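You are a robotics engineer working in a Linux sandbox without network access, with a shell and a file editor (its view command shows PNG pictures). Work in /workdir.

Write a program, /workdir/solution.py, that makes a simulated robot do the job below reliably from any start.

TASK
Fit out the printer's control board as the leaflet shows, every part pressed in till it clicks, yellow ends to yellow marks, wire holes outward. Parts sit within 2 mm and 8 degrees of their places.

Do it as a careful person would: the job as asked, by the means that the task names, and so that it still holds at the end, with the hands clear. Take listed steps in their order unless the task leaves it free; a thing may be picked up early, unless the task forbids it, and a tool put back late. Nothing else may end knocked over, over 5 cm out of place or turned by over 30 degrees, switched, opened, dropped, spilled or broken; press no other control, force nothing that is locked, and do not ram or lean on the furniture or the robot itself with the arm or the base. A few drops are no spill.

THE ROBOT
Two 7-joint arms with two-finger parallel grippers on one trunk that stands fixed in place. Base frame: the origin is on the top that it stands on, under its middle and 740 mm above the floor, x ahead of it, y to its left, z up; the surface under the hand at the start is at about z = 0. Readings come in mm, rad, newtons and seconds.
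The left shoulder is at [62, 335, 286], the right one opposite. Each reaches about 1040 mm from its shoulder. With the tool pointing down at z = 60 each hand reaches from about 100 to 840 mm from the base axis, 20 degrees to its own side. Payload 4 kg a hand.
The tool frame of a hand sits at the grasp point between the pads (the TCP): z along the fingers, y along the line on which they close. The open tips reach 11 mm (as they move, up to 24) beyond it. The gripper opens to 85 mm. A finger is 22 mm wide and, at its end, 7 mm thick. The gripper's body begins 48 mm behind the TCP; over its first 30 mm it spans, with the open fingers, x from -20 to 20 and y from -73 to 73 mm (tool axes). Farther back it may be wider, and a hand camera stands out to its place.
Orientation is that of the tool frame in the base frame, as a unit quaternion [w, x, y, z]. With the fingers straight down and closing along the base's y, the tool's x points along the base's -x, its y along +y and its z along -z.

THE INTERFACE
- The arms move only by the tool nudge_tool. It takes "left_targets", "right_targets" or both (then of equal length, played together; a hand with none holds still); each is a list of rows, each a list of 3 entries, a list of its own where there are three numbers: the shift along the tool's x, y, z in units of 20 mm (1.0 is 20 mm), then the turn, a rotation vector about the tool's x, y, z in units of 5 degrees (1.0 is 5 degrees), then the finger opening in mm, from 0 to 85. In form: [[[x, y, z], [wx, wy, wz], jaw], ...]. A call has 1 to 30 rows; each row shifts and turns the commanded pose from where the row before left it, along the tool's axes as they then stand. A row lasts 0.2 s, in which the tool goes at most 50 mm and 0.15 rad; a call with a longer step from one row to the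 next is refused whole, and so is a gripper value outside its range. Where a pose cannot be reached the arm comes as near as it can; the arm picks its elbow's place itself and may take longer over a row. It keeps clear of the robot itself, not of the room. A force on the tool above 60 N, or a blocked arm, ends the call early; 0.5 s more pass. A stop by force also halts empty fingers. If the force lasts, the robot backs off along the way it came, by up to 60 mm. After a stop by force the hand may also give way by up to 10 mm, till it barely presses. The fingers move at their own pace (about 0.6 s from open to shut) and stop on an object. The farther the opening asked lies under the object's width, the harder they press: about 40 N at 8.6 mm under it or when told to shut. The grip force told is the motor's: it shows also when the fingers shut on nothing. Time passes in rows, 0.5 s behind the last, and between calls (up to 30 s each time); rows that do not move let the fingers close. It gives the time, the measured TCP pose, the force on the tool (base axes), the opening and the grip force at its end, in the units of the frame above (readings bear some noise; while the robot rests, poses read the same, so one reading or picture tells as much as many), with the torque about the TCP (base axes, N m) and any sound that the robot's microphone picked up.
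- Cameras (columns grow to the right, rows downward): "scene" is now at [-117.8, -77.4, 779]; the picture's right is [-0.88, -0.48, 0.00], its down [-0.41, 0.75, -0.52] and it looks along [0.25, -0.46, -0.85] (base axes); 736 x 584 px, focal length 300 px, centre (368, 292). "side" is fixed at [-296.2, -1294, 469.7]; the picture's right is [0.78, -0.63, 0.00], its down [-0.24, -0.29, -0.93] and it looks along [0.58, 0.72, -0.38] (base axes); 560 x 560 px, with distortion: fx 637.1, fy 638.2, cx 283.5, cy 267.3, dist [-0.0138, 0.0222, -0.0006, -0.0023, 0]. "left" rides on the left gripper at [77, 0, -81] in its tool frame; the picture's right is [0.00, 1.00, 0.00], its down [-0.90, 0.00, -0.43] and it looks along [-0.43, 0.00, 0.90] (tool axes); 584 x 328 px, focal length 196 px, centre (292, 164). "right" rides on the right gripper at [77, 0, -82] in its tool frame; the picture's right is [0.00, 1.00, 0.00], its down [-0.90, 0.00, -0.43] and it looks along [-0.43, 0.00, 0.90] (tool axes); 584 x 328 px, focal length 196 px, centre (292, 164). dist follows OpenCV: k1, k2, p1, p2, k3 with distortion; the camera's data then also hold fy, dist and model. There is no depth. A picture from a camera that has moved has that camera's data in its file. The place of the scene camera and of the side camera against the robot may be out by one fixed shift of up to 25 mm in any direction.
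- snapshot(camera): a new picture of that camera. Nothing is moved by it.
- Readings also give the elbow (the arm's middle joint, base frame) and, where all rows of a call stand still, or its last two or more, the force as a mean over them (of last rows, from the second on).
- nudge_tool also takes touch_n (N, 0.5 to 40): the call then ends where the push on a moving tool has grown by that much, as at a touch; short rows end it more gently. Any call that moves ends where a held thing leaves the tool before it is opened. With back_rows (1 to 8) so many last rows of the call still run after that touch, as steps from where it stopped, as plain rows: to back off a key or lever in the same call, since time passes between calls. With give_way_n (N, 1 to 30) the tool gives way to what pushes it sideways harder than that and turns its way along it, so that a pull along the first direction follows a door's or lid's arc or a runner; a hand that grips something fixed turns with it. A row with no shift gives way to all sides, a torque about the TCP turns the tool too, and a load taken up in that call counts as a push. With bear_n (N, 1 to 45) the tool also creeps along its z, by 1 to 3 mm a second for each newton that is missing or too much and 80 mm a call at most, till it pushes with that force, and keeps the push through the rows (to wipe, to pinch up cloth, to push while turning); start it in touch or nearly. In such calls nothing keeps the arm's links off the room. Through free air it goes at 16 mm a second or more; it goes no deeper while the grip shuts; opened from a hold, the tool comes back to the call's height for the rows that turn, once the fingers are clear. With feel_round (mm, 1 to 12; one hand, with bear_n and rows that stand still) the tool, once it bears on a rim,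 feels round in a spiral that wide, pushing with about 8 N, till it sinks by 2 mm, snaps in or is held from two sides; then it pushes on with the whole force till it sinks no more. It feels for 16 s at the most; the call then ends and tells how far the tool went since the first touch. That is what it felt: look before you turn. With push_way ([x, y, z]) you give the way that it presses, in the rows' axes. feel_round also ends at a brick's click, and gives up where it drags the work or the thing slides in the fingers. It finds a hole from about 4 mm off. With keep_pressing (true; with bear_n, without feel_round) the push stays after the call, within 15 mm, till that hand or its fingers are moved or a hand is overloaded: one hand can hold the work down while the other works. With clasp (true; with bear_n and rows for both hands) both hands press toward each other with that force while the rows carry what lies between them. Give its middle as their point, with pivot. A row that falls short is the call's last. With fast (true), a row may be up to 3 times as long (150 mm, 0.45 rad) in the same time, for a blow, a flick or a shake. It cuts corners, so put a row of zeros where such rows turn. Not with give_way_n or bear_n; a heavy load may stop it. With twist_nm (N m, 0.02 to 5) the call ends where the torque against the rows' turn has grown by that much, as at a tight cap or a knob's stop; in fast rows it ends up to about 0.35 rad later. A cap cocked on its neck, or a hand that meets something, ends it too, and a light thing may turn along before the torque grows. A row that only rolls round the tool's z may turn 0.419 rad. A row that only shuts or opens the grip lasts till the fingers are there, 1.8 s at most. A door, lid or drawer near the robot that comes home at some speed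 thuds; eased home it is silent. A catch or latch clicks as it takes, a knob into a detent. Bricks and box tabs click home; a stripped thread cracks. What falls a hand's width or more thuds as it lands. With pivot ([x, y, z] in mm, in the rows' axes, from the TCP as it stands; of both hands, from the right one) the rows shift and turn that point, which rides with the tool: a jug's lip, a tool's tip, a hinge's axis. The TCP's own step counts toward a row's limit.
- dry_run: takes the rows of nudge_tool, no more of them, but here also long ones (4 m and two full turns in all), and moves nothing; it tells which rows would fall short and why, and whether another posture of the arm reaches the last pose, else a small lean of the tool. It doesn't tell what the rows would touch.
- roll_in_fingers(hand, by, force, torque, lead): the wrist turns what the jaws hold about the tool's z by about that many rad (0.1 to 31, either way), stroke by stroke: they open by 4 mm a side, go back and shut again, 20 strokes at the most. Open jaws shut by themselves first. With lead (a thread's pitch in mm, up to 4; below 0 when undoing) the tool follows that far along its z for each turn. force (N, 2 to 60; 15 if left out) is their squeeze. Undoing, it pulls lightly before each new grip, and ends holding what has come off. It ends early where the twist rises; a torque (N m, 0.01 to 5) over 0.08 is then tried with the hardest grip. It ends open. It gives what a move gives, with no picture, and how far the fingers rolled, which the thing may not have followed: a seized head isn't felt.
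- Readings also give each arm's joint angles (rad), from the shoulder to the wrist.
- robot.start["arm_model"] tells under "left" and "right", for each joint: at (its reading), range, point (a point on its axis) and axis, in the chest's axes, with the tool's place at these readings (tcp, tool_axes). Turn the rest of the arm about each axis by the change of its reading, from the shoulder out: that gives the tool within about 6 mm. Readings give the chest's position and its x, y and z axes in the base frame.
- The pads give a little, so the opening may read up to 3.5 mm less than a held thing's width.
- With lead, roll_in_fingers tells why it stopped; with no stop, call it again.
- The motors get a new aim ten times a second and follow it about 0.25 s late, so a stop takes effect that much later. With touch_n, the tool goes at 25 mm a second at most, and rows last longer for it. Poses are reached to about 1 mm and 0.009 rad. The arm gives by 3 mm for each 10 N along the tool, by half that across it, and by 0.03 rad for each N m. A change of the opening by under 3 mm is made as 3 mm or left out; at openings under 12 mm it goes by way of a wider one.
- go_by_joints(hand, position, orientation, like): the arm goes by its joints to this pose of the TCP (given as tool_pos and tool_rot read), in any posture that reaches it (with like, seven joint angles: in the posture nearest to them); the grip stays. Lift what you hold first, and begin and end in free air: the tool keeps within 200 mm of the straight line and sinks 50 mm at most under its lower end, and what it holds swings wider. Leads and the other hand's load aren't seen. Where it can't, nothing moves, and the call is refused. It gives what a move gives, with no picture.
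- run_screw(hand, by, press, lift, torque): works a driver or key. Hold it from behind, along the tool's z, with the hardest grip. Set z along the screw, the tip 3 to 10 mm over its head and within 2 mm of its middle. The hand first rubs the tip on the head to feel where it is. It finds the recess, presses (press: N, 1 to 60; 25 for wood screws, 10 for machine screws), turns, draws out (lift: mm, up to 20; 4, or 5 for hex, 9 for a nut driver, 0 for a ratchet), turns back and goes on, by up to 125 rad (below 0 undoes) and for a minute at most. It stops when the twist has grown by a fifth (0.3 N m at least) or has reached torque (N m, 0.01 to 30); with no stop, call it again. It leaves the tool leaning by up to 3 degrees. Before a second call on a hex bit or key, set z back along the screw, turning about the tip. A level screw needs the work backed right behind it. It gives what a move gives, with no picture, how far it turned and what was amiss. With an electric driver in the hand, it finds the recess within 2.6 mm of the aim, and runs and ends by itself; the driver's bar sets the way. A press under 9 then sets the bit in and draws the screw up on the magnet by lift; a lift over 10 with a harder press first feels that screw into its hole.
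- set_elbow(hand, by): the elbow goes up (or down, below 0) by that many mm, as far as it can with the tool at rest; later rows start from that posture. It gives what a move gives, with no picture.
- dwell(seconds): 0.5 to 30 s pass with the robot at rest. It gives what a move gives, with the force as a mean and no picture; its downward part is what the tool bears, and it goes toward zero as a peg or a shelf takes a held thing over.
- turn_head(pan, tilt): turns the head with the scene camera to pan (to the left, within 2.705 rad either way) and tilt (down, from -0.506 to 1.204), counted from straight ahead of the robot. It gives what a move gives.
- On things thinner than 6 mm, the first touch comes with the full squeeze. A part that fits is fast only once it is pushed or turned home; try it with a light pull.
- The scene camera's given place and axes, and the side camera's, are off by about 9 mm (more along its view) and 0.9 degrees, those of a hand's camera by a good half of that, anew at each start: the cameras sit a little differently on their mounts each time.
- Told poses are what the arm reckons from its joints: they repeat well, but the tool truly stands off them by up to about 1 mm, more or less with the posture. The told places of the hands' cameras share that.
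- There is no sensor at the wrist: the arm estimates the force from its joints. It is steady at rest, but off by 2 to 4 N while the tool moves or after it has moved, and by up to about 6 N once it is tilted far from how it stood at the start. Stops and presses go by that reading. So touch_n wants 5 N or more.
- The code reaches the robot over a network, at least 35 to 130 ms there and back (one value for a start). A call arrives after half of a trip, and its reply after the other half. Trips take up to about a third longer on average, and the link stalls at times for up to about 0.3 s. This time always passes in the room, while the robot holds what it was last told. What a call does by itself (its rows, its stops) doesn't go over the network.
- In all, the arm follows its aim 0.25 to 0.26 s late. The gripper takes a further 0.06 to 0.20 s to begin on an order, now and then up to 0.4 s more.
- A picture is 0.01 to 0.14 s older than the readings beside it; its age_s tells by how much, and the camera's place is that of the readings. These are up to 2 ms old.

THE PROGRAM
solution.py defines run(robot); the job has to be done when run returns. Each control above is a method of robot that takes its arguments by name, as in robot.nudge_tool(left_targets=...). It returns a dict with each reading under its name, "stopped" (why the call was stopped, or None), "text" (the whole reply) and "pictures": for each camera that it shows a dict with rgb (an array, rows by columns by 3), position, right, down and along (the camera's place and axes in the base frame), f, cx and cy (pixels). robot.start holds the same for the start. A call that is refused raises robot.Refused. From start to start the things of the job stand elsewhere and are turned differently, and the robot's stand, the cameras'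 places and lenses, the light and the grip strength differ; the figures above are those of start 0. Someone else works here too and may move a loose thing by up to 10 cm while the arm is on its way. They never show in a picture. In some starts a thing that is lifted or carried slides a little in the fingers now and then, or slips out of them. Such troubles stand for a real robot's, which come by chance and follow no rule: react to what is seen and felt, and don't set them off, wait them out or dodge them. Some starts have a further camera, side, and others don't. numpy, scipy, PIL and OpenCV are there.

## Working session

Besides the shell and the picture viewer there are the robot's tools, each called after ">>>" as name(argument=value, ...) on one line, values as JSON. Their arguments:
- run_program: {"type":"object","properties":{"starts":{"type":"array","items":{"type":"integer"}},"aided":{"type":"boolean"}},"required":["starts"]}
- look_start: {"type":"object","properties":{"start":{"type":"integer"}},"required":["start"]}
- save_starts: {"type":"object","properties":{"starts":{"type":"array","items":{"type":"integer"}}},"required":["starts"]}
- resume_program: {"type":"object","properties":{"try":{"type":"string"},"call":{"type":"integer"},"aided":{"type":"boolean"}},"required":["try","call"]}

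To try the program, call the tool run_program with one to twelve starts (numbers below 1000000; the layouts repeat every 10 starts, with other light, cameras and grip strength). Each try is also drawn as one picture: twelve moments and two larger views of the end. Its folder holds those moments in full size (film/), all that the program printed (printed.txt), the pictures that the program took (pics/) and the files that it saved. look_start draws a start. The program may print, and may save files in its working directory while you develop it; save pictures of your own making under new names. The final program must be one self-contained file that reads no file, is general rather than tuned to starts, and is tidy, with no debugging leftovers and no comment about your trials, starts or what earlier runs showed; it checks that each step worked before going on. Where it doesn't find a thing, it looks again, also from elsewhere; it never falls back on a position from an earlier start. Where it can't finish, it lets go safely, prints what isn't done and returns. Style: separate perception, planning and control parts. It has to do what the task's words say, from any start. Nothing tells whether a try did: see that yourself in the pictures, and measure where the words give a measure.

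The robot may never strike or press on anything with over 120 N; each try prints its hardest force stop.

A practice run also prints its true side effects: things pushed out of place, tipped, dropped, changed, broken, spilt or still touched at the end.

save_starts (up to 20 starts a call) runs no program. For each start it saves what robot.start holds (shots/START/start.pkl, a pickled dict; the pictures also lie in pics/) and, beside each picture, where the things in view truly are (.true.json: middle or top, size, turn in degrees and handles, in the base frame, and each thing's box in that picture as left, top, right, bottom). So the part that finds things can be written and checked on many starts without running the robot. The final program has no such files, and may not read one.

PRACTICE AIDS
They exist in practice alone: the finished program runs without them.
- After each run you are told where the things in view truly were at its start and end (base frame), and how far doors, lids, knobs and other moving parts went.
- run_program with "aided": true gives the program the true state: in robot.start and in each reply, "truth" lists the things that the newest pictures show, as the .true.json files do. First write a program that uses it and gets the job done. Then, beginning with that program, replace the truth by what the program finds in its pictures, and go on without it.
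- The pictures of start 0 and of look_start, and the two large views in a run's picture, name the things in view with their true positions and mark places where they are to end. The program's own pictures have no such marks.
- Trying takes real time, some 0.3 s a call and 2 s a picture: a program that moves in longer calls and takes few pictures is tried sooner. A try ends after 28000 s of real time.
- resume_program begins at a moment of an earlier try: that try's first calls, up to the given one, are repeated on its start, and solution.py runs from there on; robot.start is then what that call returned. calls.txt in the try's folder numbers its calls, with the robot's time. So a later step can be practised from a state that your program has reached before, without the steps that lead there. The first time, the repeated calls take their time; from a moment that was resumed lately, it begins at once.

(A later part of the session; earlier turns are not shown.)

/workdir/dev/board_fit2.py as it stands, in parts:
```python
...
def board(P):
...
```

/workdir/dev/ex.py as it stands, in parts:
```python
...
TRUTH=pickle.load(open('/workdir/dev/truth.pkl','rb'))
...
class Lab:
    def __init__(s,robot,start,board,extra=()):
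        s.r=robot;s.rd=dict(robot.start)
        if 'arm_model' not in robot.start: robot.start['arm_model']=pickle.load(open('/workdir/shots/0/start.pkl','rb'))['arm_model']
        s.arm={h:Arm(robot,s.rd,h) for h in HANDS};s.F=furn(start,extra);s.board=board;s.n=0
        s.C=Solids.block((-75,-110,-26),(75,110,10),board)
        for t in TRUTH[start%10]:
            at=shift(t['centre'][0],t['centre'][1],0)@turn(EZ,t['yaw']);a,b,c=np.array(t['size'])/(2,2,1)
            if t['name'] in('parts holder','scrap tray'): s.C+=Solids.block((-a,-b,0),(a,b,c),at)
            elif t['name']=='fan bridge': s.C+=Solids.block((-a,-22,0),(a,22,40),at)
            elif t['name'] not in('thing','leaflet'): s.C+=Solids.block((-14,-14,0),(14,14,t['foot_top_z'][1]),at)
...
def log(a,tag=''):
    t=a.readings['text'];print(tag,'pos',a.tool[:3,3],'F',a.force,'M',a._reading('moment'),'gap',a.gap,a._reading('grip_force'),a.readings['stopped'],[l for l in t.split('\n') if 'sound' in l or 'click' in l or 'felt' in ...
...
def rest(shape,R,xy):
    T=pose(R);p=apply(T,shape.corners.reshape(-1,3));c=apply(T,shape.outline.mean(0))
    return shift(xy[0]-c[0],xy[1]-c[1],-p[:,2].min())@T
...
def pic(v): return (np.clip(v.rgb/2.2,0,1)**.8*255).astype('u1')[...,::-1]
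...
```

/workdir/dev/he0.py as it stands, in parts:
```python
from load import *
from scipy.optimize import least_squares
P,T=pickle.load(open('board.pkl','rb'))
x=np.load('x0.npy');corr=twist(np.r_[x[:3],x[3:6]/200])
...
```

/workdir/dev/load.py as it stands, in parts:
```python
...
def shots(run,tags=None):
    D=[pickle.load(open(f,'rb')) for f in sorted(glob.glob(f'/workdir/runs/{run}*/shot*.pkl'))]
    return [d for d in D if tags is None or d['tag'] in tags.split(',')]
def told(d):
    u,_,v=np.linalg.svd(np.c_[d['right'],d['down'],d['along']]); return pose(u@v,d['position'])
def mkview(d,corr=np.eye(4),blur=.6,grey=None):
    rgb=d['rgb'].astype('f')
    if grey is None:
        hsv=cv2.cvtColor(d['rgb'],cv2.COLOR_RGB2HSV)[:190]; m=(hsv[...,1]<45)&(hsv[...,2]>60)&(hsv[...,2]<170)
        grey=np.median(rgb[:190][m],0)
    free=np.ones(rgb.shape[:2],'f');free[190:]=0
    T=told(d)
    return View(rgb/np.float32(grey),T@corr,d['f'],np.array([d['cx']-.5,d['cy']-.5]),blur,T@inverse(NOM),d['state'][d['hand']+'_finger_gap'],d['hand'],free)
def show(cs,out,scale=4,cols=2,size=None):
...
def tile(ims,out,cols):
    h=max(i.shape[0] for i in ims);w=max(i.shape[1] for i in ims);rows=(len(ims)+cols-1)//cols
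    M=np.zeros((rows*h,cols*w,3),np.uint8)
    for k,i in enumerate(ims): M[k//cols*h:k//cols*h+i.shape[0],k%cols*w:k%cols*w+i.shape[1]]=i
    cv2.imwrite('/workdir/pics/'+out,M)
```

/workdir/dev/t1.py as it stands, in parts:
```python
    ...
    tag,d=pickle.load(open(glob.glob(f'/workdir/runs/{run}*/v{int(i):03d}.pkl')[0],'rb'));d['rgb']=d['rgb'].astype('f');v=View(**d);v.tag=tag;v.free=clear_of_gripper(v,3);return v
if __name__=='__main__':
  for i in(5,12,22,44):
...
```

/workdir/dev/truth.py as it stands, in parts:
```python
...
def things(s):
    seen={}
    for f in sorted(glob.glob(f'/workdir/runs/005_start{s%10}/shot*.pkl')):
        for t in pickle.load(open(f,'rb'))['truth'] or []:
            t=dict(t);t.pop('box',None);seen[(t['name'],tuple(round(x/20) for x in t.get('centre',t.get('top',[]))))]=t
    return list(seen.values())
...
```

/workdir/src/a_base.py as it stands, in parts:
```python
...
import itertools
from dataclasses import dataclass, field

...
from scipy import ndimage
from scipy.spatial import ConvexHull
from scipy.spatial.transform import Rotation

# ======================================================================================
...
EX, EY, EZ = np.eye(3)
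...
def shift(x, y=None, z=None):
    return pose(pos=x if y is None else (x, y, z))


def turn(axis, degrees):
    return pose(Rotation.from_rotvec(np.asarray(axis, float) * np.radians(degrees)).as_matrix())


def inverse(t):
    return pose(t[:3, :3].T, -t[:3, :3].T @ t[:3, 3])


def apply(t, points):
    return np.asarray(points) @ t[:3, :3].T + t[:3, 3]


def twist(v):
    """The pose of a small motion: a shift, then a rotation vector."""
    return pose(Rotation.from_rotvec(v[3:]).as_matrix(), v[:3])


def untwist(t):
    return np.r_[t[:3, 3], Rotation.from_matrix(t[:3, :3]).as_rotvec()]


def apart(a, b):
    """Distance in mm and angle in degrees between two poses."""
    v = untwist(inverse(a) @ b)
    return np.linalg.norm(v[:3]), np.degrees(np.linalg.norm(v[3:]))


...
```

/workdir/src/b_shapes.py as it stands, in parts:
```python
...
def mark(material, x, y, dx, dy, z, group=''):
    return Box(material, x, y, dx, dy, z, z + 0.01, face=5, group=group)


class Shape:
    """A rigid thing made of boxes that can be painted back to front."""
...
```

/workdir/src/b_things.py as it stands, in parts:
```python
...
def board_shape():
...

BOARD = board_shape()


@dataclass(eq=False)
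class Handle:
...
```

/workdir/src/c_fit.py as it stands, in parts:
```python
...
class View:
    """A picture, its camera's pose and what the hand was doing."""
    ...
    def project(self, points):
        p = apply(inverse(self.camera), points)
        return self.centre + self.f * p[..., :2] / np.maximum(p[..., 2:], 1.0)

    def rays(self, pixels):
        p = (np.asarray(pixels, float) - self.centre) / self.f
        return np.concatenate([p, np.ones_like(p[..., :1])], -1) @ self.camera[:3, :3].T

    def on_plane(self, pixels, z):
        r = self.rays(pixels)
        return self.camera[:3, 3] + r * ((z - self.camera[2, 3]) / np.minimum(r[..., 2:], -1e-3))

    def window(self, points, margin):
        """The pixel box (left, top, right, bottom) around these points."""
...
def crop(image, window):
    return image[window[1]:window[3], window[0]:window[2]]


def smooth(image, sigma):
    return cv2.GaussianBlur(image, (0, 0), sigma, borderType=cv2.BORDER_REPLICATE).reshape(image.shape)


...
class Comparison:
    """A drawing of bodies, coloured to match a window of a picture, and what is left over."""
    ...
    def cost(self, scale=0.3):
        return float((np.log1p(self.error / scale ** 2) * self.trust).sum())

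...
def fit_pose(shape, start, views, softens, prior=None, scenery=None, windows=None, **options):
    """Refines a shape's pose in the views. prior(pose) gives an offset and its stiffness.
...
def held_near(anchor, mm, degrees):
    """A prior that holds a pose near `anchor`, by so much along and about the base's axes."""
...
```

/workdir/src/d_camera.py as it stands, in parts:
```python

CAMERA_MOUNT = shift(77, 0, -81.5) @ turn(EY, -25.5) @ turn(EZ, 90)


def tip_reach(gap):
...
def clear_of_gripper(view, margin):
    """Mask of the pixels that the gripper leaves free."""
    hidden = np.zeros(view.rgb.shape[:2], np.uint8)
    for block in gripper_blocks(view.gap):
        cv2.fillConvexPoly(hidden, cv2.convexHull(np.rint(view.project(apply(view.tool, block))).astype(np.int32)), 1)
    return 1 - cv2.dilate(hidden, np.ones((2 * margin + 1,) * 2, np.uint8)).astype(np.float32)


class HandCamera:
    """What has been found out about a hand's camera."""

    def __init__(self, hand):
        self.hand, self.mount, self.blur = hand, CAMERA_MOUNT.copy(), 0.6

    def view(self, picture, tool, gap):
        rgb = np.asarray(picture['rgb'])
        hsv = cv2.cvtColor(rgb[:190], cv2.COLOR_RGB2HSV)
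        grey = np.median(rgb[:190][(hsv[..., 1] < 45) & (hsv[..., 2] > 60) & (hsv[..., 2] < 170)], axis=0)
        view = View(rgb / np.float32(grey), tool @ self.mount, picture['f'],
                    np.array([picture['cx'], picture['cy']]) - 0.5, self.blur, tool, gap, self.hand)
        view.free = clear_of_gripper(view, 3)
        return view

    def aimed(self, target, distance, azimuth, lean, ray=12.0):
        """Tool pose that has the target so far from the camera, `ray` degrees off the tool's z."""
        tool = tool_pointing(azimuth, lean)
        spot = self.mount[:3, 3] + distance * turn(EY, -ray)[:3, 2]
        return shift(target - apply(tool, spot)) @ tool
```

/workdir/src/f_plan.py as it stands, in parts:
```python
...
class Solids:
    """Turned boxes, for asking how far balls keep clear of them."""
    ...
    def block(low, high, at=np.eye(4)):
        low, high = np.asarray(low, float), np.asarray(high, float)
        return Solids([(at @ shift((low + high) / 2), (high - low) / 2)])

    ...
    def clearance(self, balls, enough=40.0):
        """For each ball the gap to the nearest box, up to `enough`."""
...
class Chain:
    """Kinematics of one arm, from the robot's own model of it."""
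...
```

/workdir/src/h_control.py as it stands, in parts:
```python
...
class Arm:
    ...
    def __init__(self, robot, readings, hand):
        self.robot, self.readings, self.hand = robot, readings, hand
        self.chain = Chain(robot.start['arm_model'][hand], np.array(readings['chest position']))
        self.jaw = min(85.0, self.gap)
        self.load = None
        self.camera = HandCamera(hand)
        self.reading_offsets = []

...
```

```bash
cd /workdir/dev; cat > t3.py <<'EOF'
from ex import *
def colourfulness(rgb): return np.ptp(rgb, axis=-1) / (rgb.mean(-1) + 0.25)
ims=[]
for s in range(10):
    D=shots(f'005_start{s}','sur');o=[]
    for d in D:
        v=mkview(d);hsv=cv2.cvtColor(d['rgb'],cv2.COLOR_RGB2HSV)[:190]; m=(hsv[...,1]<45)&(hsv[...,2]>60)&(hsv[...,2]<170)
        soft=smooth(v.rgb,1.0);lv=np.log(soft+.1)
        sl=np.hypot(cv2.Sobel(lv,cv2.CV_32F,1,0),cv2.Sobel(lv,cv2.CV_32F,0,1)).max(-1)/8
        o.append((np.median(d['rgb'][:190][m],0).astype(int).tolist(),round(float(np.median(sl[:190][m]))*1000,1)))
    print(s,o)
for s in (0,3,6,8):
    D=shots(f'005_start{s}','sur')
    ims+= [D[1]['rgb'][...,::-1],D[4]['rgb'][...,::-1]]
tile(ims,'s5.png',2)
EOF
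python3 t3.py
```

```text
0 [([104, 107, 100], 4.7), ([109, 113, 106], 5.1), ([107, 113, 107], 5.8), ([100, 105, 101], 7.5), ([107, 112, 110], 7.3), ([104, 107, 104], 6.2)]
1 [([117, 118, 113], 3.5), ([113, 115, 112], 6.6), ([116, 121, 121], 6.6), ([130, 131, 126], 5.5), ([134, 139, 138], 4.0), ([131, 130, 125], 5.0)]
2 [([89, 86, 78], 8.2), ([95, 93, 85], 7.8), ([99, 98, 93], 7.7), ([98, 93, 83], 5.8), ([110, 106, 98], 8.4), ([117, 113, 103], 5.0)]
3 [([96, 94, 86], 8.3), ([87, 86, 81], 6.2), ([101, 101, 96], 6.0), ([83, 81, 75], 11.9), ([93, 94, 90], 12.8), ([101, 101, 96], 10.6)]
4 [([89, 90, 83], 11.6), ([84, 88, 87], 10.0), ([86, 90, 90], 9.9), ([83, 81, 76], 8.2), ([94, 95, 92], 8.3), ([101, 101, 94], 7.5)]
5 [([91, 96, 95], 5.0), ([99, 105, 105], 6.6), ([105, 112, 114], 5.5), ([99, 98, 96], 7.7), ([107, 112, 113], 6.2), ([111, 114, 114], 6.5)]
6 [([95, 95, 91], 4.0), ([98, 98, 93], 4.7), ([110, 111, 107], 5.9), ([96, 98, 93], 7.1), ([107, 114, 113], 4.6), ([102, 106, 103], 5.4)]
7 [([121, 118, 110], 9.8), ([120, 118, 112], 8.3), ([104, 104, 99], 9.6), ([113, 117, 114], 5.5), ([121, 127, 129], 9.5), ([111, 116, 118], 6.7)]
8 [([77, 77, 72], 9.2), ([82, 85, 85], 5.8), ([82, 86, 88], 6.3), ([85, 85, 79], 6.3), ([94, 100, 99], 11.0), ([95, 101, 100], 5.6)]
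9 [([88, 88, 79], 8.0), ([89, 88, 80], 6.7), ([92, 92, 86], 6.8), ([96, 91, 84], 10.7), ([103, 99, 92], 10.5), ([123, 117, 106], 8.6)]
```

View /workdir/pics/s5.png

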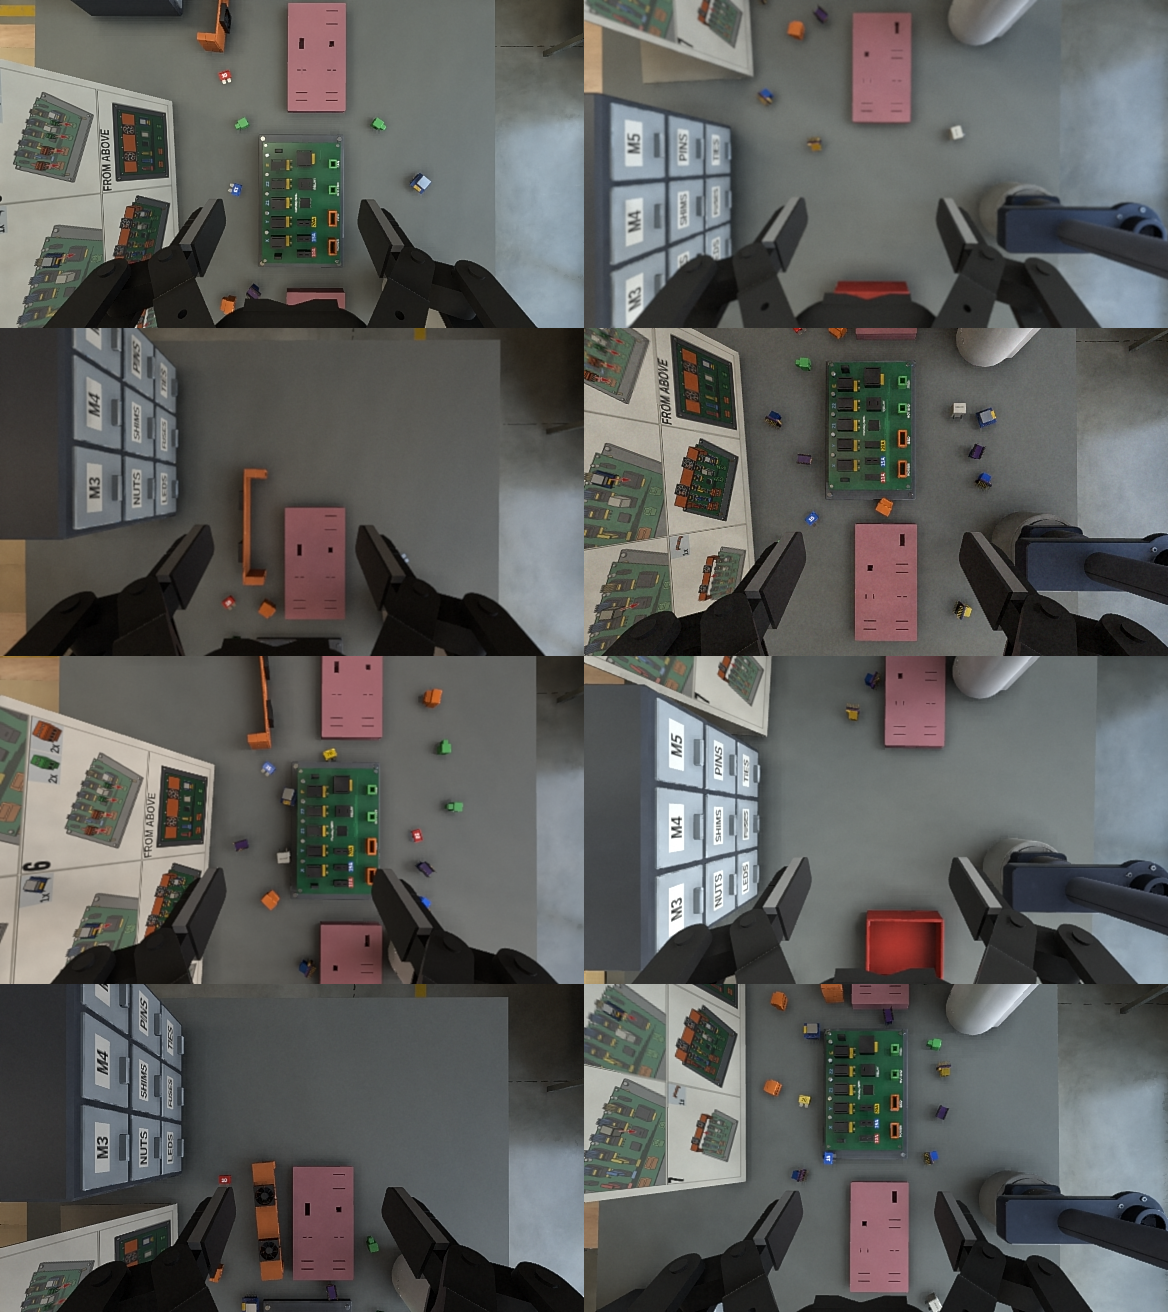

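```bash
cd /workdir; cat > src/e_scene.py <<'EOF'


# ======================================================================================
# Perception: the bench top, the furniture, the holders and the board
# ======================================================================================

STEP = 4.0
XS, YS = np.arange(-100, 640, STEP), np.arange(-1100, 1100, STEP)
GRID = np.dstack([*np.meshgrid(XS, YS), np.zeros((len(YS), len(XS)))])
BOARD_HEIGHT, FURNITURE_TOP = 25.6, 275.0


def from_above(view, mask, z=0.0):
    """A mask laid onto the level plane at height z; zero where the picture doesn't show that plane."""
    points = GRID + z * EZ
    pixels = view.project(points).astype(np.float32)
    pixels[apply(inverse(view.camera), points)[..., 2] < 20] = -9
    return cv2.remap((mask * view.free).astype(np.float32), pixels, None, cv2.INTER_LINEAR)


def votes(views, test, z):
    """For each cell of the plane, the share of the views of it in which its colour passes the test."""
    passed = sum(from_above(view, test(view.rgb), z) for view in views)
    return passed / (sum(from_above(view, 1, z) for view in views) + 0.1)


def cover(view, outlines, margin=0):
    """Mask of what convex things, given by their corners, cover in the picture."""
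    mask = np.zeros(view.rgb.shape[:2], np.uint8)
    for corners in outlines:
        if apply(inverse(view.camera), corners)[:, 2].max() > 5:
            cv2.fillConvexPoly(mask, cv2.convexHull(np.rint(view.project(corners).clip(-3e4, 3e4)).astype(np.int32)), 1)
    return grown(mask, margin)


def grown(mask, margin):
    return cv2.dilate(mask.astype(np.uint8), np.ones((2 * margin + 1,) * 2, np.uint8)) > 0


def opened(mask, size):
    return cv2.morphologyEx(mask.astype(np.uint8), cv2.MORPH_OPEN, np.ones((size, size), np.uint8)) > 0


def colourfulness(rgb):
    return np.ptp(rgb, axis=-1) / (rgb.mean(-1) + 0.25)


def is_board_green(rgb):
    return (rgb[..., 1] > 1.3 * rgb[..., 0]) & (rgb[..., 1] > 1.1 * rgb[..., 2])


def is_pink(rgb):
    r, g, b = np.moveaxis(rgb, -1, 0)
    return (r > 1.3 * g) & (r < 2.3 * g) & (b > 1.03 * g) & (r > 1.12 * b)


def is_white(rgb):
    return (rgb.min(-1) > 1.3) & (rgb[..., 2] < 1.1 * rgb[..., 0])


def bare_top(view):
    """Mask of the bare bench top: the even grey that runs on from the open zone before the robot."""
    soft = smooth(view.rgb, 1.0)
    level = np.log(soft + 0.1)
    slope = np.hypot(cv2.Sobel(level, cv2.CV_32F, 1, 0), cv2.Sobel(level, cv2.CV_32F, 0, 1)).max(-1) / 8
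    grey = (colourfulness(soft) < 0.18) & (view.free > 0)
    if not grey.any():
        return grey
    even = grey & (slope < max(0.018, 2.6 * np.median(slope[grey])))
    count, labels = cv2.connectedComponents(opened(even, 3).astype(np.uint8), connectivity=4)
    keep = np.bincount(labels[in_open_zone(view)], minlength=count) > 300
    keep[0] = False
    return grown(keep[labels], 1) & grey


def board_outline(views, yaws):
    """Where the circuit board's green lies best in the views, as a pose that may be off by half a turn."""
    green, white = votes(views, is_board_green, BOARD_HEIGHT), votes(views, is_white, BOARD_HEIGHT)
    around = np.dstack([*np.meshgrid(*[np.arange(-38, 39) * STEP] * 2), np.zeros((77, 77))])
    best = (-np.inf, None)
    for yaw in yaws:
        beyond = (np.abs(apply(turn(EZ, -yaw), around)) - BOARD.high[0])[..., :2].max(-1)
        inside, ring = ((m / m.sum()).astype(np.float32) for m in (beyond < 0, (beyond > 0) & (beyond < 24)))
        score = cv2.filter2D(green, -1, inside - ring) - cv2.filter2D(white, -1, ring)
        cell = np.unravel_index(score.argmax(), score.shape)
        best = max(best, (score[cell], shift(GRID[cell] + BOARD_HEIGHT * EZ) @ turn(EZ, yaw)), key=lambda b: b[0])
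    return best[1] if best[0] > 0.25 else None


def find_board(views):
    """The board's pose from far views of the whole bench, or None."""
    outline = board_outline(views, range(0, 180, 4))
    if outline is None:
        return None
    view = max(views, key=lambda v: (v.shows(apply(outline, BOARD.outline)).sum(), -np.linalg.norm((v.camera - outline)[:3, 3])))
    outline = board_outline([view], [np.degrees(untwist(outline)[5])]) if len(views) > 1 else outline
    fits = [fit_pose(BOARD, at, [view], [2, 1, 0.5], held_near(at, 8, (1, 1, 4)), true_colours=True)
            for at in (outline, outline @ turn(EZ, 180))]
    return min(fits, key=lambda fit: fit[2][0].cost() / fit[2][0].trust.sum())[0]


def calibrate(views, board, board_doubt):
    """From views of the board by one hand: its camera's mount, the board's pose and the camera's blur."""
    seen = []
    for view in views:
        start = board_outline([view], [np.degrees(untwist(board)[5])])
        if start is None or apart(start, board)[0] > 45:
            start = board
        at, info, _ = fit_pose(BOARD, start, [view], [3, 1.5, 0.7, 0], held_near(start, 15, (1, 1, 2)))
        spread = np.linalg.inv(info / 4 + 1e-6 * np.eye(6)) + np.diag([0.3] * 3 + [0.002] * 3) ** 2
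        seen.append((view, at, np.linalg.cholesky(np.linalg.inv(spread)).T))
    level = shift(*board[:2, 3], BOARD_HEIGHT) @ turn(EZ, np.degrees(untwist(board)[5]))
    doubts = np.r_[8, 8, 8, 0.01, 0.01, 0.01, board_doubt, board_doubt, 0.6, 0.003, 0.003, board_doubt / 150]

    def misfit(x):
        mount, at = CAMERA_MOUNT @ twist(x[:6]), level @ twist(x[6:])
        return np.concatenate([x / doubts] + [weight @ untwist(inverse(view.tool @ mount @ inverse(view.camera) @ fit) @ at)
                                              for view, fit, weight in seen])
    x = least_squares(misfit, np.zeros(12), x_scale=doubts, loss='soft_l1', f_scale=3).x

    def blur_cost(blur):
        return sum(Comparison(replace(view, blur=blur), view.window(apply(at, BOARD.outline), 4), [(BOARD, at)]).cost()
                   for view, at, _ in seen[:2])
    return CAMERA_MOUNT @ twist(x[:6]), level @ twist(x[6:]), min((0.45, 0.6, 0.8, 1.0, 1.25, 1.6), key=blur_cost)


def find_holders(views):
    """Poses of the pink parts holders."""
    pink = opened(votes(views, is_pink, HOLDER.high[0, 2]) > 0.55, 3)
    count, labels, stats, _ = cv2.connectedComponentsWithStats(grown(pink, 1).astype(np.uint8))
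    holders = []
    for label in range(1, count):
        if stats[label, cv2.CC_STAT_AREA] * STEP ** 2 > 8000:
            (x, y), (w, h), angle = cv2.minAreaRect(GRID[(labels == label) & pink][:, :2].astype(np.float32))
            at = shift(x, y, 0) @ turn(EZ, angle + 90 * (w > h))
            near = [view for view in views if view.shows(apply(at, HOLDER.outline)).sum() >= 3]
            holders.append(fit_pose(HOLDER, at, near, [3, 1.5, 0.7], held_near(at, (8, 8, 0.3), (0.1, 0.1, 5)))[0])
    return holders


class TopMap:
    """Which cells of the bench top have been seen bare, and where furniture stands on the rest."""

    def __init__(self):
        self.bare, self.white, self.low = np.zeros((3, *GRID.shape[:2]), bool)

    def add(self, view, bare):
        self.bare |= from_above(view, bare) > 0.9
        self.white |= from_above(view, is_white(view.rgb)) > 0.5

    def spots(self):
        """Points with bare top all round them."""
        return GRID[::6, ::6][(~grown(~self.bare, 6) & (GRID[..., 0] > 20) & (GRID[..., 0] < 460))[::6, ::6]][:, :2]

    def furniture(self, low_things):
        """Upright blocks, and slopes for white sheets that lean back, on all that is not bare or known to be low."""
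        unknown = ~self.bare & (GRID[..., 0] > OPEN_ZONE[1] - 40)
        unknown[unknown] = low_things.clearance(np.c_[GRID[unknown], np.zeros(unknown.sum())] + (0, 0, 4, 0)) > 6
        unknown[:, -9:] = True
        first = opened(unknown, 9).argmax(1)
        front = XS[first]
        white = np.take_along_axis(self.white, np.minimum(first[:, None] + np.arange(1, 6), len(XS) - 1), 1).mean(1) > 0.3
        labels, count = ndimage.label(ndimage.median_filter(white, 21))
        upright, solids = np.ones(len(YS), bool), Solids()
        for rows in (np.flatnonzero(labels == label + 1) for label in range(count)):
            foot = self._foot_line(YS[rows], front[rows]) if len(rows) * STEP > 280 else None
            if foot:
                at, half = foot
                upright[rows] = False
                solids += Solids.block((0, -half, 0), (160, half, 320), at @ turn(EY, 30))
                solids += Solids.block((150, -half, 0), (320, half, FURNITURE_TOP), at)
        start = 0
        for row in range(1, len(YS) + 1):
            if row == len(YS) or upright[row] != upright[start] or np.ptp(front[start:row + 1]) > 2 * STEP:
                if upright[start]:
                    solids += Solids.block((front[start:row].min() - 8, YS[start] - STEP, 0), (900, YS[row - 1] + STEP, FURNITURE_TOP))
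                start = row
        return solids

    @staticmethod
    def _foot_line(ys, xs):
        slope, offset = theilslopes(xs, ys)[:2]
        on_line = np.abs(xs - offset - slope * ys) < 8
        if on_line.mean() < 0.6:
            return None
        first, last = ys[on_line][[0, -1]]
        middle = (first + last) / 2
        return shift(offset + slope * middle, middle, 0) @ turn(EZ, -np.degrees(np.arctan(slope))), (last - first) / 2 + 14
EOF
python3 - <<'EOF'
p='/workdir/src/a_base.py';s=open(p).read()
s=s.replace("from dataclasses import dataclass, field","from dataclasses import dataclass, field, replace")
s=s.replace("from scipy.spatial import ConvexHull","from scipy.optimize import least_squares\nfrom scipy.spatial import ConvexHull")
s=s.replace("from scipy.spatial.transform import Rotation","from scipy.spatial.transform import Rotation\nfrom scipy.stats import theilslopes")
open(p,'w').write(s)
p='/workdir/src/b_things.py';s=open(p).read()
s=s.replace("BOARD = board_shape()\n","""BOARD = board_shape()
PLATE = Shape([Box('black', 0, 0, 150, 220, -25.6, -17.6)])
HOLDER = Shape([Box('pink', 0, 0, 96, 180, 0, 13), mark('any', 0, 0, 80, 166, 13)])
""")
open(p,'w').write(s)
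p='/workdir/src/c_fit.py';s=open(p).read()
s=s.replace("""    def rays(self, pixels):""","""    def shows(self, points):
        \"\"\"Which of the points fall on free pixels of the picture.\"\"\"
        u, v = np.rint(self.project(points)).astype(int).T
        h, w = self.free.shape
        inside = (u >= 0) & (u < w) & (v >= 0) & (v < h) & (apply(inverse(self.camera), points)[:, 2] > 20)
        return inside & (self.free[v.clip(0, h - 1), u.clip(0, w - 1)] > 0)

    def rays(self, pixels):""")
open(p,'w').write(s)
p='/workdir/src/d_camera.py';s=open(p).read()
a=s.index("class HandCamera");b=s.index("    def aimed")
s=s[:a]+'''def in_open_zone(view):
    """Mask of the pixels that look at the strip before the robot where no furniture stands."""
    h, w = view.rgb.shape[:2]
    x = view.on_plane(np.dstack(np.meshgrid(np.arange(w), np.arange(h))), 0)[..., 0]
    return (x > OPEN_ZONE[0]) & (x < OPEN_ZONE[1])


def hide_balls(view, balls):
    """Takes what the balls cover out of the view's free pixels."""
    seen = apply(inverse(view.camera), balls[:, :3])
    for (u, v), at, radius in zip(view.project(balls[:, :3]), seen, balls[:, 3]):
        if at[2] > 1.2 * radius and np.linalg.norm(at[:2]) < 2.5 * at[2]:
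            cv2.circle(view.free, (int(u), int(v)), int(view.f * radius * np.linalg.norm(at) / at[2] ** 2), 0, -1)


class HandCamera:
    """What has been found out about a hand's camera."""

    def __init__(self, hand):
        self.hand, self.mount, self.blur, self.grey = hand, CAMERA_MOUNT.copy(), 0.7, np.full(3, 105.0)

    def view(self, picture, tool, gap, robot_balls):
        """The picture with its colours taken against the bench top's grey."""
        view = View(np.float32(picture['rgb']), tool @ self.mount, picture['f'],
                    np.array([picture['cx'], picture['cy']]) - 0.5, self.blur, tool, gap, self.hand)
        view.free = clear_of_gripper(view, 3)
        hide_balls(view, robot_balls)
        top = view.rgb[(view.free > 0) & in_open_zone(view) & (np.ptp(view.rgb, axis=-1) < 0.2 * view.rgb.max(-1))]
        if len(top) > 8000:
            self.grey = np.median(top, axis=0)
        view.rgb /= np.float32(self.grey)
        return view

    def revised(self, view):
        return replace(view, camera=view.tool @ self.mount, blur=self.blur)

'''+s[b:]
s=s.replace("CAMERA_MOUNT = shift(77, 0, -81.5) @ turn(EY, -25.5) @ turn(EZ, 90)\n","CAMERA_MOUNT = shift(77, 0, -81.5) @ turn(EY, -25.5) @ turn(EZ, 90)\nOPEN_ZONE = (-40, 330)\n")
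open(p,'w').write(s)
EOF
cd dev; cat > t4.py <<'EOF'
from ex import *
st=pickle.load(open('/workdir/shots/0/start.pkl','rb'))
CH={h:Chain(st['arm_model'][h],np.array(st['chest position'])) for h in HANDS}
POSTB=np.array([(0,0,20,58)]+[(x,0,88,40) for x in(-90,-60,-30,0,25,48)]+[(0,0,z,24) for z in range(110,400,20)],float)
def survey(s):
    cams={h:HandCamera(h) for h in HANDS};V=[]
    for d in shots(f'005_start{s}'):
        balls=np.vstack([POSTB]+[CH[h].column for h in HANDS])
        v=cams[d['hand']].view(d,told(d)@inverse(CAMERA_MOUNT),d['state'][d['hand']+'_finger_gap'],balls);v.tag=d['tag'];V.append(v)
    S=[v for v in V if v.tag=='sur'];t=time.time()
    B=find_board(S);t1=time.time()
    for n,h in enumerate(('right','left')):
        vs=[v for v in V[::-1] if v.hand==h and v.shows(apply(B,BOARD.outline)).sum()>=4]
        if not vs: continue
        cams[h].mount,B2,cams[h].blur=calibrate(vs,B,1 if n else 20)
        if not n: B=B2
        print(s,h,len(vs),untwist(inverse(CAMERA_MOUNT)@cams[h].mount)*np.r_[1,1,1,57,57,57],untwist(B2)*np.r_[1,1,1,57,57,57],cams[h].blur,round(t1-t,1),round(time.time()-t1,1))
    return [cams[v.hand].revised(v) for v in S],B
if __name__=='__main__':
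  ims=[];out={}
  for s in range(10):
    S,B=survey(s);H=find_holders(S);print('   holders',[(h[:2,3].round(1).tolist(),round(np.degrees(untwist(h)[5]),1)) for h in H],[t['centre'][:2] for t in TRUTH[s] if t['name']=='parts holder'])
    M=TopMap()
    for v in S: M.add(v,bare_top(v))
    low=Solids.of(PLATE,B)
    for h in H: low+=Solids.of(HOLDER,h)
    F=M.furniture(low);out[s]=(S,B,H)
    P=np.c_[GRID.reshape(-1,3),np.zeros(GRID.size//3)]
    im=np.zeros(GRID.shape,'u1');im[M.bare]=130
    for z,c in((5,2),(120,0)): im[...,c][(F.clearance(P+(0,0,z,0))<0).reshape(GRID.shape[:2])]=255
    for t in TRUTH[s]:
        if t['name'] in('thing','leaflet'): cv2.polylines(im,[np.rint((cv2.boxPoints((t['centre'][:2],t['size'][:2],t['yaw']))-(XS[0],YS[0]))/STEP).astype('i')],True,(0,255,0))
    cv2.putText(im,str(len(F.items)),(2,34),0,.5,(255,255,255));ims.append(im[20:350])
  tile(ims,'m.png',5);pickle.dump(out,open('sur.pkl','wb'))
EOF
python3 t4.py
```

```text
0 right 5 [-0.12  0.24 -8.33  0.32 -0.03 -0.24] [ 245.54 -479.83   26.01   -0.08    0.08    0.02] 0.45 1.2 3.0
0 left 1 [ -3.16 -17.8    5.97  -1.16  -0.26   1.08] [ 245.49 -479.6    25.63   -0.12    0.02    0.47] 0.8 1.2 3.6
   holders [([220.7, -720.1], np.float64(180.0)), ([228.0, -214.8], np.float64(178.1))] [[220.0, -720.0], [220.0, -240.0]]
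1 right 4 [ 1.4   0.22 -7.85  0.53  0.18 -0.3 ] [ 193.32 -530.33   25.6    -0.76    0.33    0.56] 0.6 1.1 3.1
1 left 1 [  3.77 -21.95   3.37  -0.93   0.2    1.12] [ 193.38 -530.07   25.62   -0.11   -0.01    1.  ] 0.8 1.1 3.5
   holders [([170.0, -768.5], np.float64(-179.6))] [[170.0, -770.0], [170.0, -290.0]]
2 right 1 [ 0.2   0.26 11.75  0.34 -0.41  0.01] [ 245.59 -283.04   25.66    0.01    0.03    0.44] 0.45 1.3 0.2
2 left 5 [12.32  5.87  1.23  1.3  -2.44 -0.51] [ 243.76 -281.94   26.37   -0.74    0.94    0.1 ] 0.45 1.3 3.6
   holders [([220.0, -523.4], np.float64(-179.3)), ([221.0, -41.5], np.float64(179.9))] [[220.0, -520.0], [220.0, -40.0]]
3 left 5 [-1.09  0.32  9.56  0.4  -0.49  0.39] [ 244.57 -180.48   25.59   -0.17    0.11   -0.52] 0.45 1.2 4.1
   holders [([218.3, -421.4], np.float64(179.5)), ([221.1, 61.6], np.float64(179.6))] [[220.0, -420.0], [220.0, 60.0]]
4 left 5 [-1.12  5.07 -6.15 -0.01  0.26  0.02] [ 244.83 -180.87   25.79    0.03    0.11   -0.01] 0.6 1.1 3.0
   holders [([220.1, -422.7], np.float64(179.7)), ([219.8, 54.5], np.float64(-179.9))] [[220.0, -420.0], [220.0, 60.0]]
5 right 4 [-4.    2.46 -3.77  0.54  0.27 -0.29] [ 195.96 -527.98   25.58    0.03    0.02    0.29] 0.45 1.2 3.1
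5 left 1 [ -6.74 -18.49  -1.67  -0.21   1.55  -0.75] [ 195.86 -527.75   25.59   -0.06   -0.12    0.06] 0.6 1.2 3.5
   holders [([172.3, -768.1], np.float64(-179.8)), ([168.8, -306.5], np.float64(-179.7))] [[170.0, -770.0], [170.0, -290.0]]
6 right 4 [-3.47 -4.02  4.13  0.37 -0.28 -0.37] [ 194.52 -528.43   25.62   -0.03    0.21    0.12] 0.8 1.3 3.3
6 left 1 [-0.72  2.3   1.33  0.16 -0.1  -0.27] [ 194.51 -528.46   25.61    0.02    0.01   -0.  ] 0.8 1.3 3.6
   holders [([169.9, -767.9], np.float64(179.9)), ([170.0, -288.4], np.float64(179.9))] [[170.0, -770.0], [170.0, -290.0]]
7 left 5 [ 3.59  5.5  -4.28 -0.59 -0.05  0.18] [ 244.08 -180.51   30.41    0.27    0.02   -0.24] 0.6 1.4 3.8
   holders [([218.1, -422.4], np.float64(179.4)), ([219.4, 61.5], np.float64(179.8))] [[220.0, -420.0], [220.0, 60.0]]
8 left 5 [ 5.67 -7.3  -5.1  -0.12 -0.52 -0.64] [ 246.86 -179.05   27.18    0.58   -0.64    0.26] 0.8 1.3 4.4
   holders [([223.2, -418.0], np.float64(180.0)), ([220.1, 59.4], np.float64(-179.6))] [[220.0, -420.0], [220.0, 60.0]]
9 left 5 [-3.03  1.03 -0.17 -0.26  0.24  0.16] [ 244.82 -180.26   25.98    0.12    0.03   -0.33] 0.6 1.4 3.6
   holders [([210.1, -432.5], np.float64(178.9)), ([220.7, 62.5], np.float64(179.8))] [[211.0, -433.0], [220.0, 60.0]]
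```

View /workdir/pics/m.png

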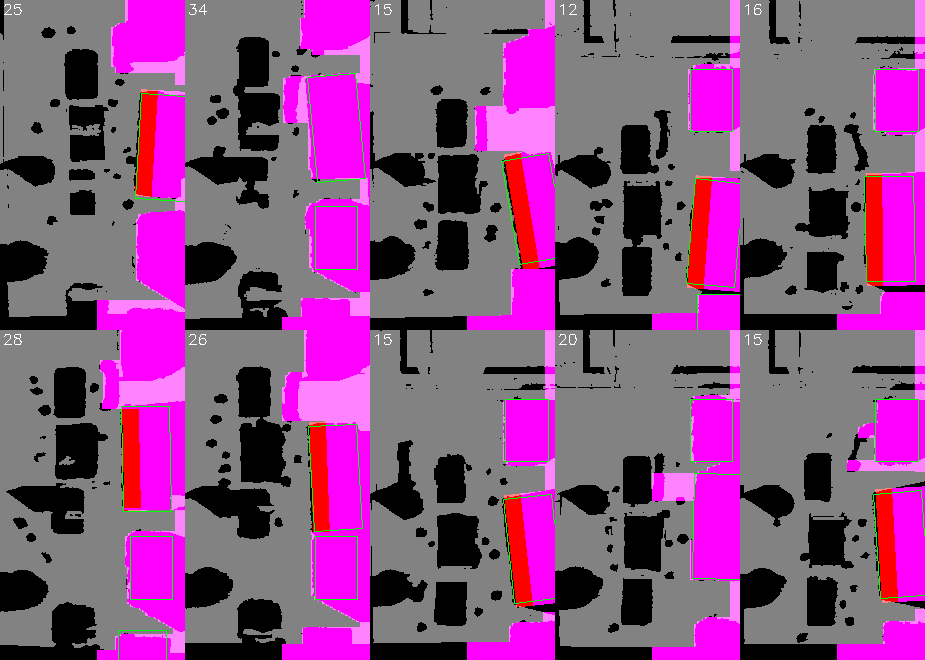

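```bash
cd /workdir; cat > src/e_things.py <<'EOF'


# ======================================================================================
# Perception: the parts
# ======================================================================================

HUE_LIMITS = (12, 36, 70, 175, 246, 325)
HUES = ('red', 'orange', 'yellow', 'green', 'blue', 'purple', 'white')


@dataclass
class Blob:
    """A coloured patch in a view: its pixels, where it lies on the bench, its area and its share of each hue."""
    view: View
    pixels: np.ndarray
    point: np.ndarray
    area: float
    hues: np.ndarray


def part_coloured(view):
    """Masks of the pixels coloured like a part, and of those of the pink holders."""
    soft = smooth(view.rgb, 0.6)
    pink = grown(opened(is_pink(soft), int(view.f * 22 / view.camera[2, 3])), 3)
    pink &= (soft[..., 0] > soft[..., 2]) & (soft[..., 2] > 0.95 * soft[..., 1]) & (soft[..., 0] < 2.6 * soft[..., 1])
    around = cv2.medianBlur(np.uint8(np.clip(soft.mean(-1) * 100, 0, 255)), 41) / 100
    white = (soft.min(-1) > 1.2) & (soft.min(-1) > 1.3 * around)
    return ((colourfulness(soft) > 0.27) | white) & ~pink & (view.free > 0), pink


def find_blobs(view, bare, hidden, low):
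    """Patches of the size of a part that lie amid the bare top, the holders or other `low` things."""
    coloured, pink = part_coloured(view)
    coloured &= ~hidden
    count, labels, stats, middles = cv2.connectedComponentsWithStats(grown(coloured, 1).astype(np.uint8))
    hue = np.digitize(cv2.cvtColor(view.rgb, cv2.COLOR_RGB2HSV)[..., 0], HUE_LIMITS) % 6
    hue[colourfulness(view.rgb) < 0.27] = 6
    ground, blobs = bare | pink | low, []
    for label in range(1, count):
        x, y, w, h, _ = stats[label]
        window = np.array([max(x - 5, 0), max(y - 5, 0), x + w + 5, y + h + 5])
        patch = crop(labels, window) == label
        pixels = np.argwhere(patch & crop(coloured, window))[:, ::-1] + window[:2]
        point = view.on_plane(pixels.mean(0), 9)
        area = len(pixels) * (apply(inverse(view.camera), point)[2] / view.f) ** 2
        ring = grown(patch, 4) & ~grown(patch, 1)
        if len(pixels) > 11 and 55 < area < 12000 and crop(ground, window)[ring].mean() > 0.45:
            blobs.append(Blob(view, pixels, point, area, np.bincount(hue[pixels[:, 1], pixels[:, 0]], minlength=7) / len(pixels)))
    return blobs
EOF
cd dev; cat > t5.py <<'EOF'
from ex import *
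import collections
O=pickle.load(open('sur.pkl','rb'));stat=collections.defaultdict(list);crops=[]
for s in range(10):
    S,B,H=O[s];T=[t for t in TRUTH[s] if t['name'] not in('thing','leaflet','parts holder','scrap tray')];hit=np.zeros(len(T),int);fal=[]
    for v in S:
        bare=bare_top(v);hid=cover(v,apply(B,BOARD.corners),2);low=cover(v,apply(B,PLATE.corners),2)|hid
        for b in find_blobs(v,bare,hid,low):
            d=[np.linalg.norm(b.point[:2]-t['centre'][:2]) for t in T];k=np.argmin(d)
            if d[k]<32: hit[k]+=1;stat[T[k]['name']+(str(b.hues[:6].argmax()) if 'fuse' in T[k]['name'] else str(T[k]['tilt']>150))].append(np.r_[b.hues,b.area,d[k]])
            elif b.point[0]>-70 and abs(b.point[1]-B[1,3])<560:
                fal.append((b.point[:2].round().tolist(),round(b.area)));u,w=b.pixels.mean(0).astype(int);im=pic(v).copy();im[b.pixels[::3,1],b.pixels[::3,0]]=(0,255,255);crops.append(cv2.resize(cv2.getRectSubPix(im,(50,50),(float(u),float(w))),None,fx=2,fy=2))
    print(s,'miss',[(t['name'],t['centre']) for t,h in zip(T,hit) if h==0],'false',len(fal))
for k,v in sorted(stat.items()): v=np.array(v);print(f'{k:28s}',len(v),v[:,:7].mean(0),np.percentile(v[:,7],[0,50,100]).round(),np.median(v[:,8]).round(1))
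tile(crops[:96],'m.png',12);print(len(crops))
EOF
python3 t5.py
```

```text
0 miss [('stepper driver', [408.0, -408.0, 11.0]), ('stepper driver', [322.0, -328.0, 11.0]), ('narrow terminal block', [346.0, -608.0, 6.0]), ('fan bridge', [383.0, -822.0, 16.0])] false 5
1 miss [('stepper driver', [55.0, -91.0, 7.0]), ('stepper driver', [431.0, -814.0, 11.0]), ('stepper driver', [19.0, -624.0, 11.0]), ('wide terminal block', [32.0, -414.0, 7.0]), ('narrow terminal block', [366.0, -820.0, 6.0]), ('fan bridge', [328.0, -625.0, 16.0])] false 2
2 miss [('stepper driver', [373.0, -98.0, 7.0]), ('stepper driver', [372.0, -69.0, 7.0]), ('stepper driver', [346.0, -282.0, 11.0]), ('extruder driver', [126.0, 142.0, 7.0])] false 6
3 miss [] false 7
4 miss [('stepper driver', [289.0, 10.0, 7.0]), ('stepper driver', [81.0, -32.0, 11.0])] false 7
5 miss [('stepper driver', [88.0, -97.0, 7.0]), ('extruder driver', [-13.0, -227.0, 7.0]), ('wide terminal block', [306.0, -585.0, 7.0]), ('narrow terminal block', [-16.0, -365.0, 6.0]), ('fan bridge', [320.0, -797.0, 16.0])] false 2
6 miss [('stepper driver', [54.0, -410.0, 7.0]), ('fan bridge', [320.0, -752.0, 16.0])] false 4
7 miss [('stepper driver', [398.0, 41.0, 7.0]), ('stepper driver', [326.0, -113.0, 11.0]), ('stepper driver', [439.0, -415.0, 11.0]), ('extruder driver', [109.0, 2.0, 7.0]), ('plug-in relay', [93.0, 45.0, 8.0]), ('fan bridge', [43.0, -482.0, 16.0])] false 5
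8 miss [] false 9
9 miss [('stepper driver', [62.0, -26.0, 7.0]), ('stepper driver', [395.0, -118.0, 11.0]), ('fan bridge', [371.0, -547.0, 16.0])] false 6
blade fuse0                  27 [0.88 0.   0.   0.   0.   0.   0.12] [105. 353. 433.] 6.8
blade fuse2                  22 [0.   0.   0.96 0.   0.   0.   0.04] [125. 376. 440.] 5.9
blade fuse4                  23 [0.   0.   0.   0.   0.88 0.   0.12] [ 60. 321. 404.] 4.4
extruder driverFalse         11 [0.03 0.42 0.52 0.   0.   0.   0.03] [213. 315. 397.] 4.5
fan bridgeFalse              6 [0.01 0.97 0.   0.   0.   0.   0.02] [3934. 5617. 6309.] 10.7
narrow terminal blockFalse   28 [0. 0. 0. 1. 0. 0. 0.] [300. 351. 448.] 2.2
plug-in relayFalse           11 [0. 0. 0. 0. 0. 0. 1.] [226. 310. 417.] 7.4
radio moduleFalse            18 [0.01 0.05 0.17 0.   0.35 0.   0.42] [ 64. 451. 626.] 4.4
stepper driverFalse          20 [0.01 0.21 0.05 0.   0.64 0.07 0.03] [ 57. 300. 516.] 4.2
stepper driverTrue           17 [0.   0.   0.   0.   0.06 0.92 0.01] [ 73. 215. 313.] 2.9
wide terminal blockFalse     33 [0.   0.98 0.   0.   0.   0.   0.02] [331. 723. 852.] 2.7
53
```

View /workdir/pics/m.png

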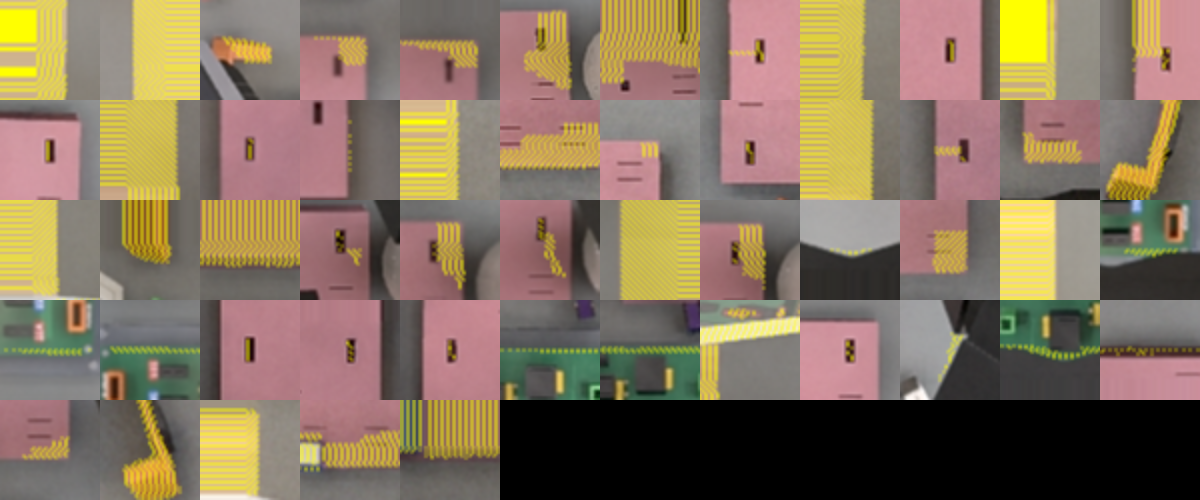

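```bash
cd /workdir; python3 - <<'EOF'
p='/workdir/src/e_things.py';s=open(p).read()
a=s.index("def part_coloured")
s=s[:a]+'''def hue_classes(rgb):
    """For each pixel the index of its hue in HUES; -1 for grey, -2 for the holders' pink."""
    soft = smooth(rgb, 0.6)
    angle = cv2.cvtColor(soft, cv2.COLOR_RGB2HSV)[..., 0]
    hue = np.digitize(angle, HUE_LIMITS) % 6
    hue[(angle > 312) & (angle < 354) & (soft[..., 0] < 2.5 * soft[..., 1])] = -2
    around = cv2.medianBlur(np.uint8(np.clip(soft.mean(-1) * 100, 0, 255)), 41) / 100
    white = (soft.min(-1) > 1.1) & (soft.min(-1) > 1.3 * around)
    return np.where(colourfulness(soft) > 0.27, hue, np.where(white, 6, -1))


def find_blobs(view, bare, board, holders, hidden):
    """Patches of the size of a part that lie amid the bare top, the holders and the board."""
    hue = hue_classes(view.rgb)
    on_holder = cover(view, [apply(at, HOLDER.outline) for at in holders], 3)
    on_board = cover(view, apply(board, BOARD.corners), 2)
    hue[on_holder & (hue == 0) & (view.rgb[..., 0] < np.maximum(2.5 * view.rgb[..., 1], 0.7))] = -2
    hue[grown(on_board, 3) & (hue == 3) & (view.rgb[..., 1] < 1.0)] = -1
    coloured = opened((hue >= 0) & (view.free > 0) & ~on_board & ~hidden, 2)
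    ground = bare | on_holder | on_board | cover(view, apply(board, PLATE.corners))
    count, labels, stats, _ = cv2.connectedComponentsWithStats(grown(coloured, 1).astype(np.uint8))
    blobs = []
    for label in range(1, count):
        x, y, w, h, _ = stats[label]
        window = np.array([max(x - 12, 0), max(y - 12, 0), x + w + 12, y + h + 12])
        patch = crop(labels, window) == label
        pixels = np.argwhere(patch & crop(coloured, window))[:, ::-1] + window[:2]
        point = view.on_plane(pixels.mean(0), 9)
        area = len(pixels) * (apply(inverse(view.camera), point)[2] / view.f) ** 2
        ring = grown(patch, 10) & ~grown(patch, 4) & (crop(view.free, window) > 0)
        if len(pixels) > 11 and 45 < area < 12000 and crop(ground, window)[ring].sum() > 0.45 * ring.sum():
            shares = np.bincount(hue[pixels[:, 1], pixels[:, 0]], minlength=7) / len(pixels)
            blobs.append(Blob(view, pixels, point, area, shares))
    return blobs
'''
open(p,'w').write(s)
p='/workdir/dev/t5.py';s=open(p).read()
s=s.replace("find_blobs(v,bare,hid,low)","find_blobs(v,bare,B,H,hid&False)").replace("if d[k]<32","if d[k]<(32 if 'bridge' not in T[k]['name'] else 90)").replace("np.argmin(d)","np.argmin([x-60*('bridge' in t['name'] and b.hues[1]>.8 and b.area>900) for x,t in zip(d,T)])")
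open(p,'w').write(s)
EOF
cd dev; python3 t5.py
```

```text
Traceback (most recent call last):
  File "/workdir/dev/t5.py", line 8, in <module>
    for b in find_blobs(v,bare,B,H,hid&False):
             ~~~~~~~~~~^^^^^^^^^^^^^^^^^^^^^^
  File "/workdir/src/e_things.py", line 52, in find_blobs
    shares = np.bincount(hue[pixels[:, 1], pixels[:, 0]], minlength=7) / len(pixels)
             ~~~~~~~~~~~^^^^^^^^^^^^^^^^^^^^^^^^^^^^^^^^^^^^^^^^^^^^^^
ValueError: 'list' argument must have no negative elements
```

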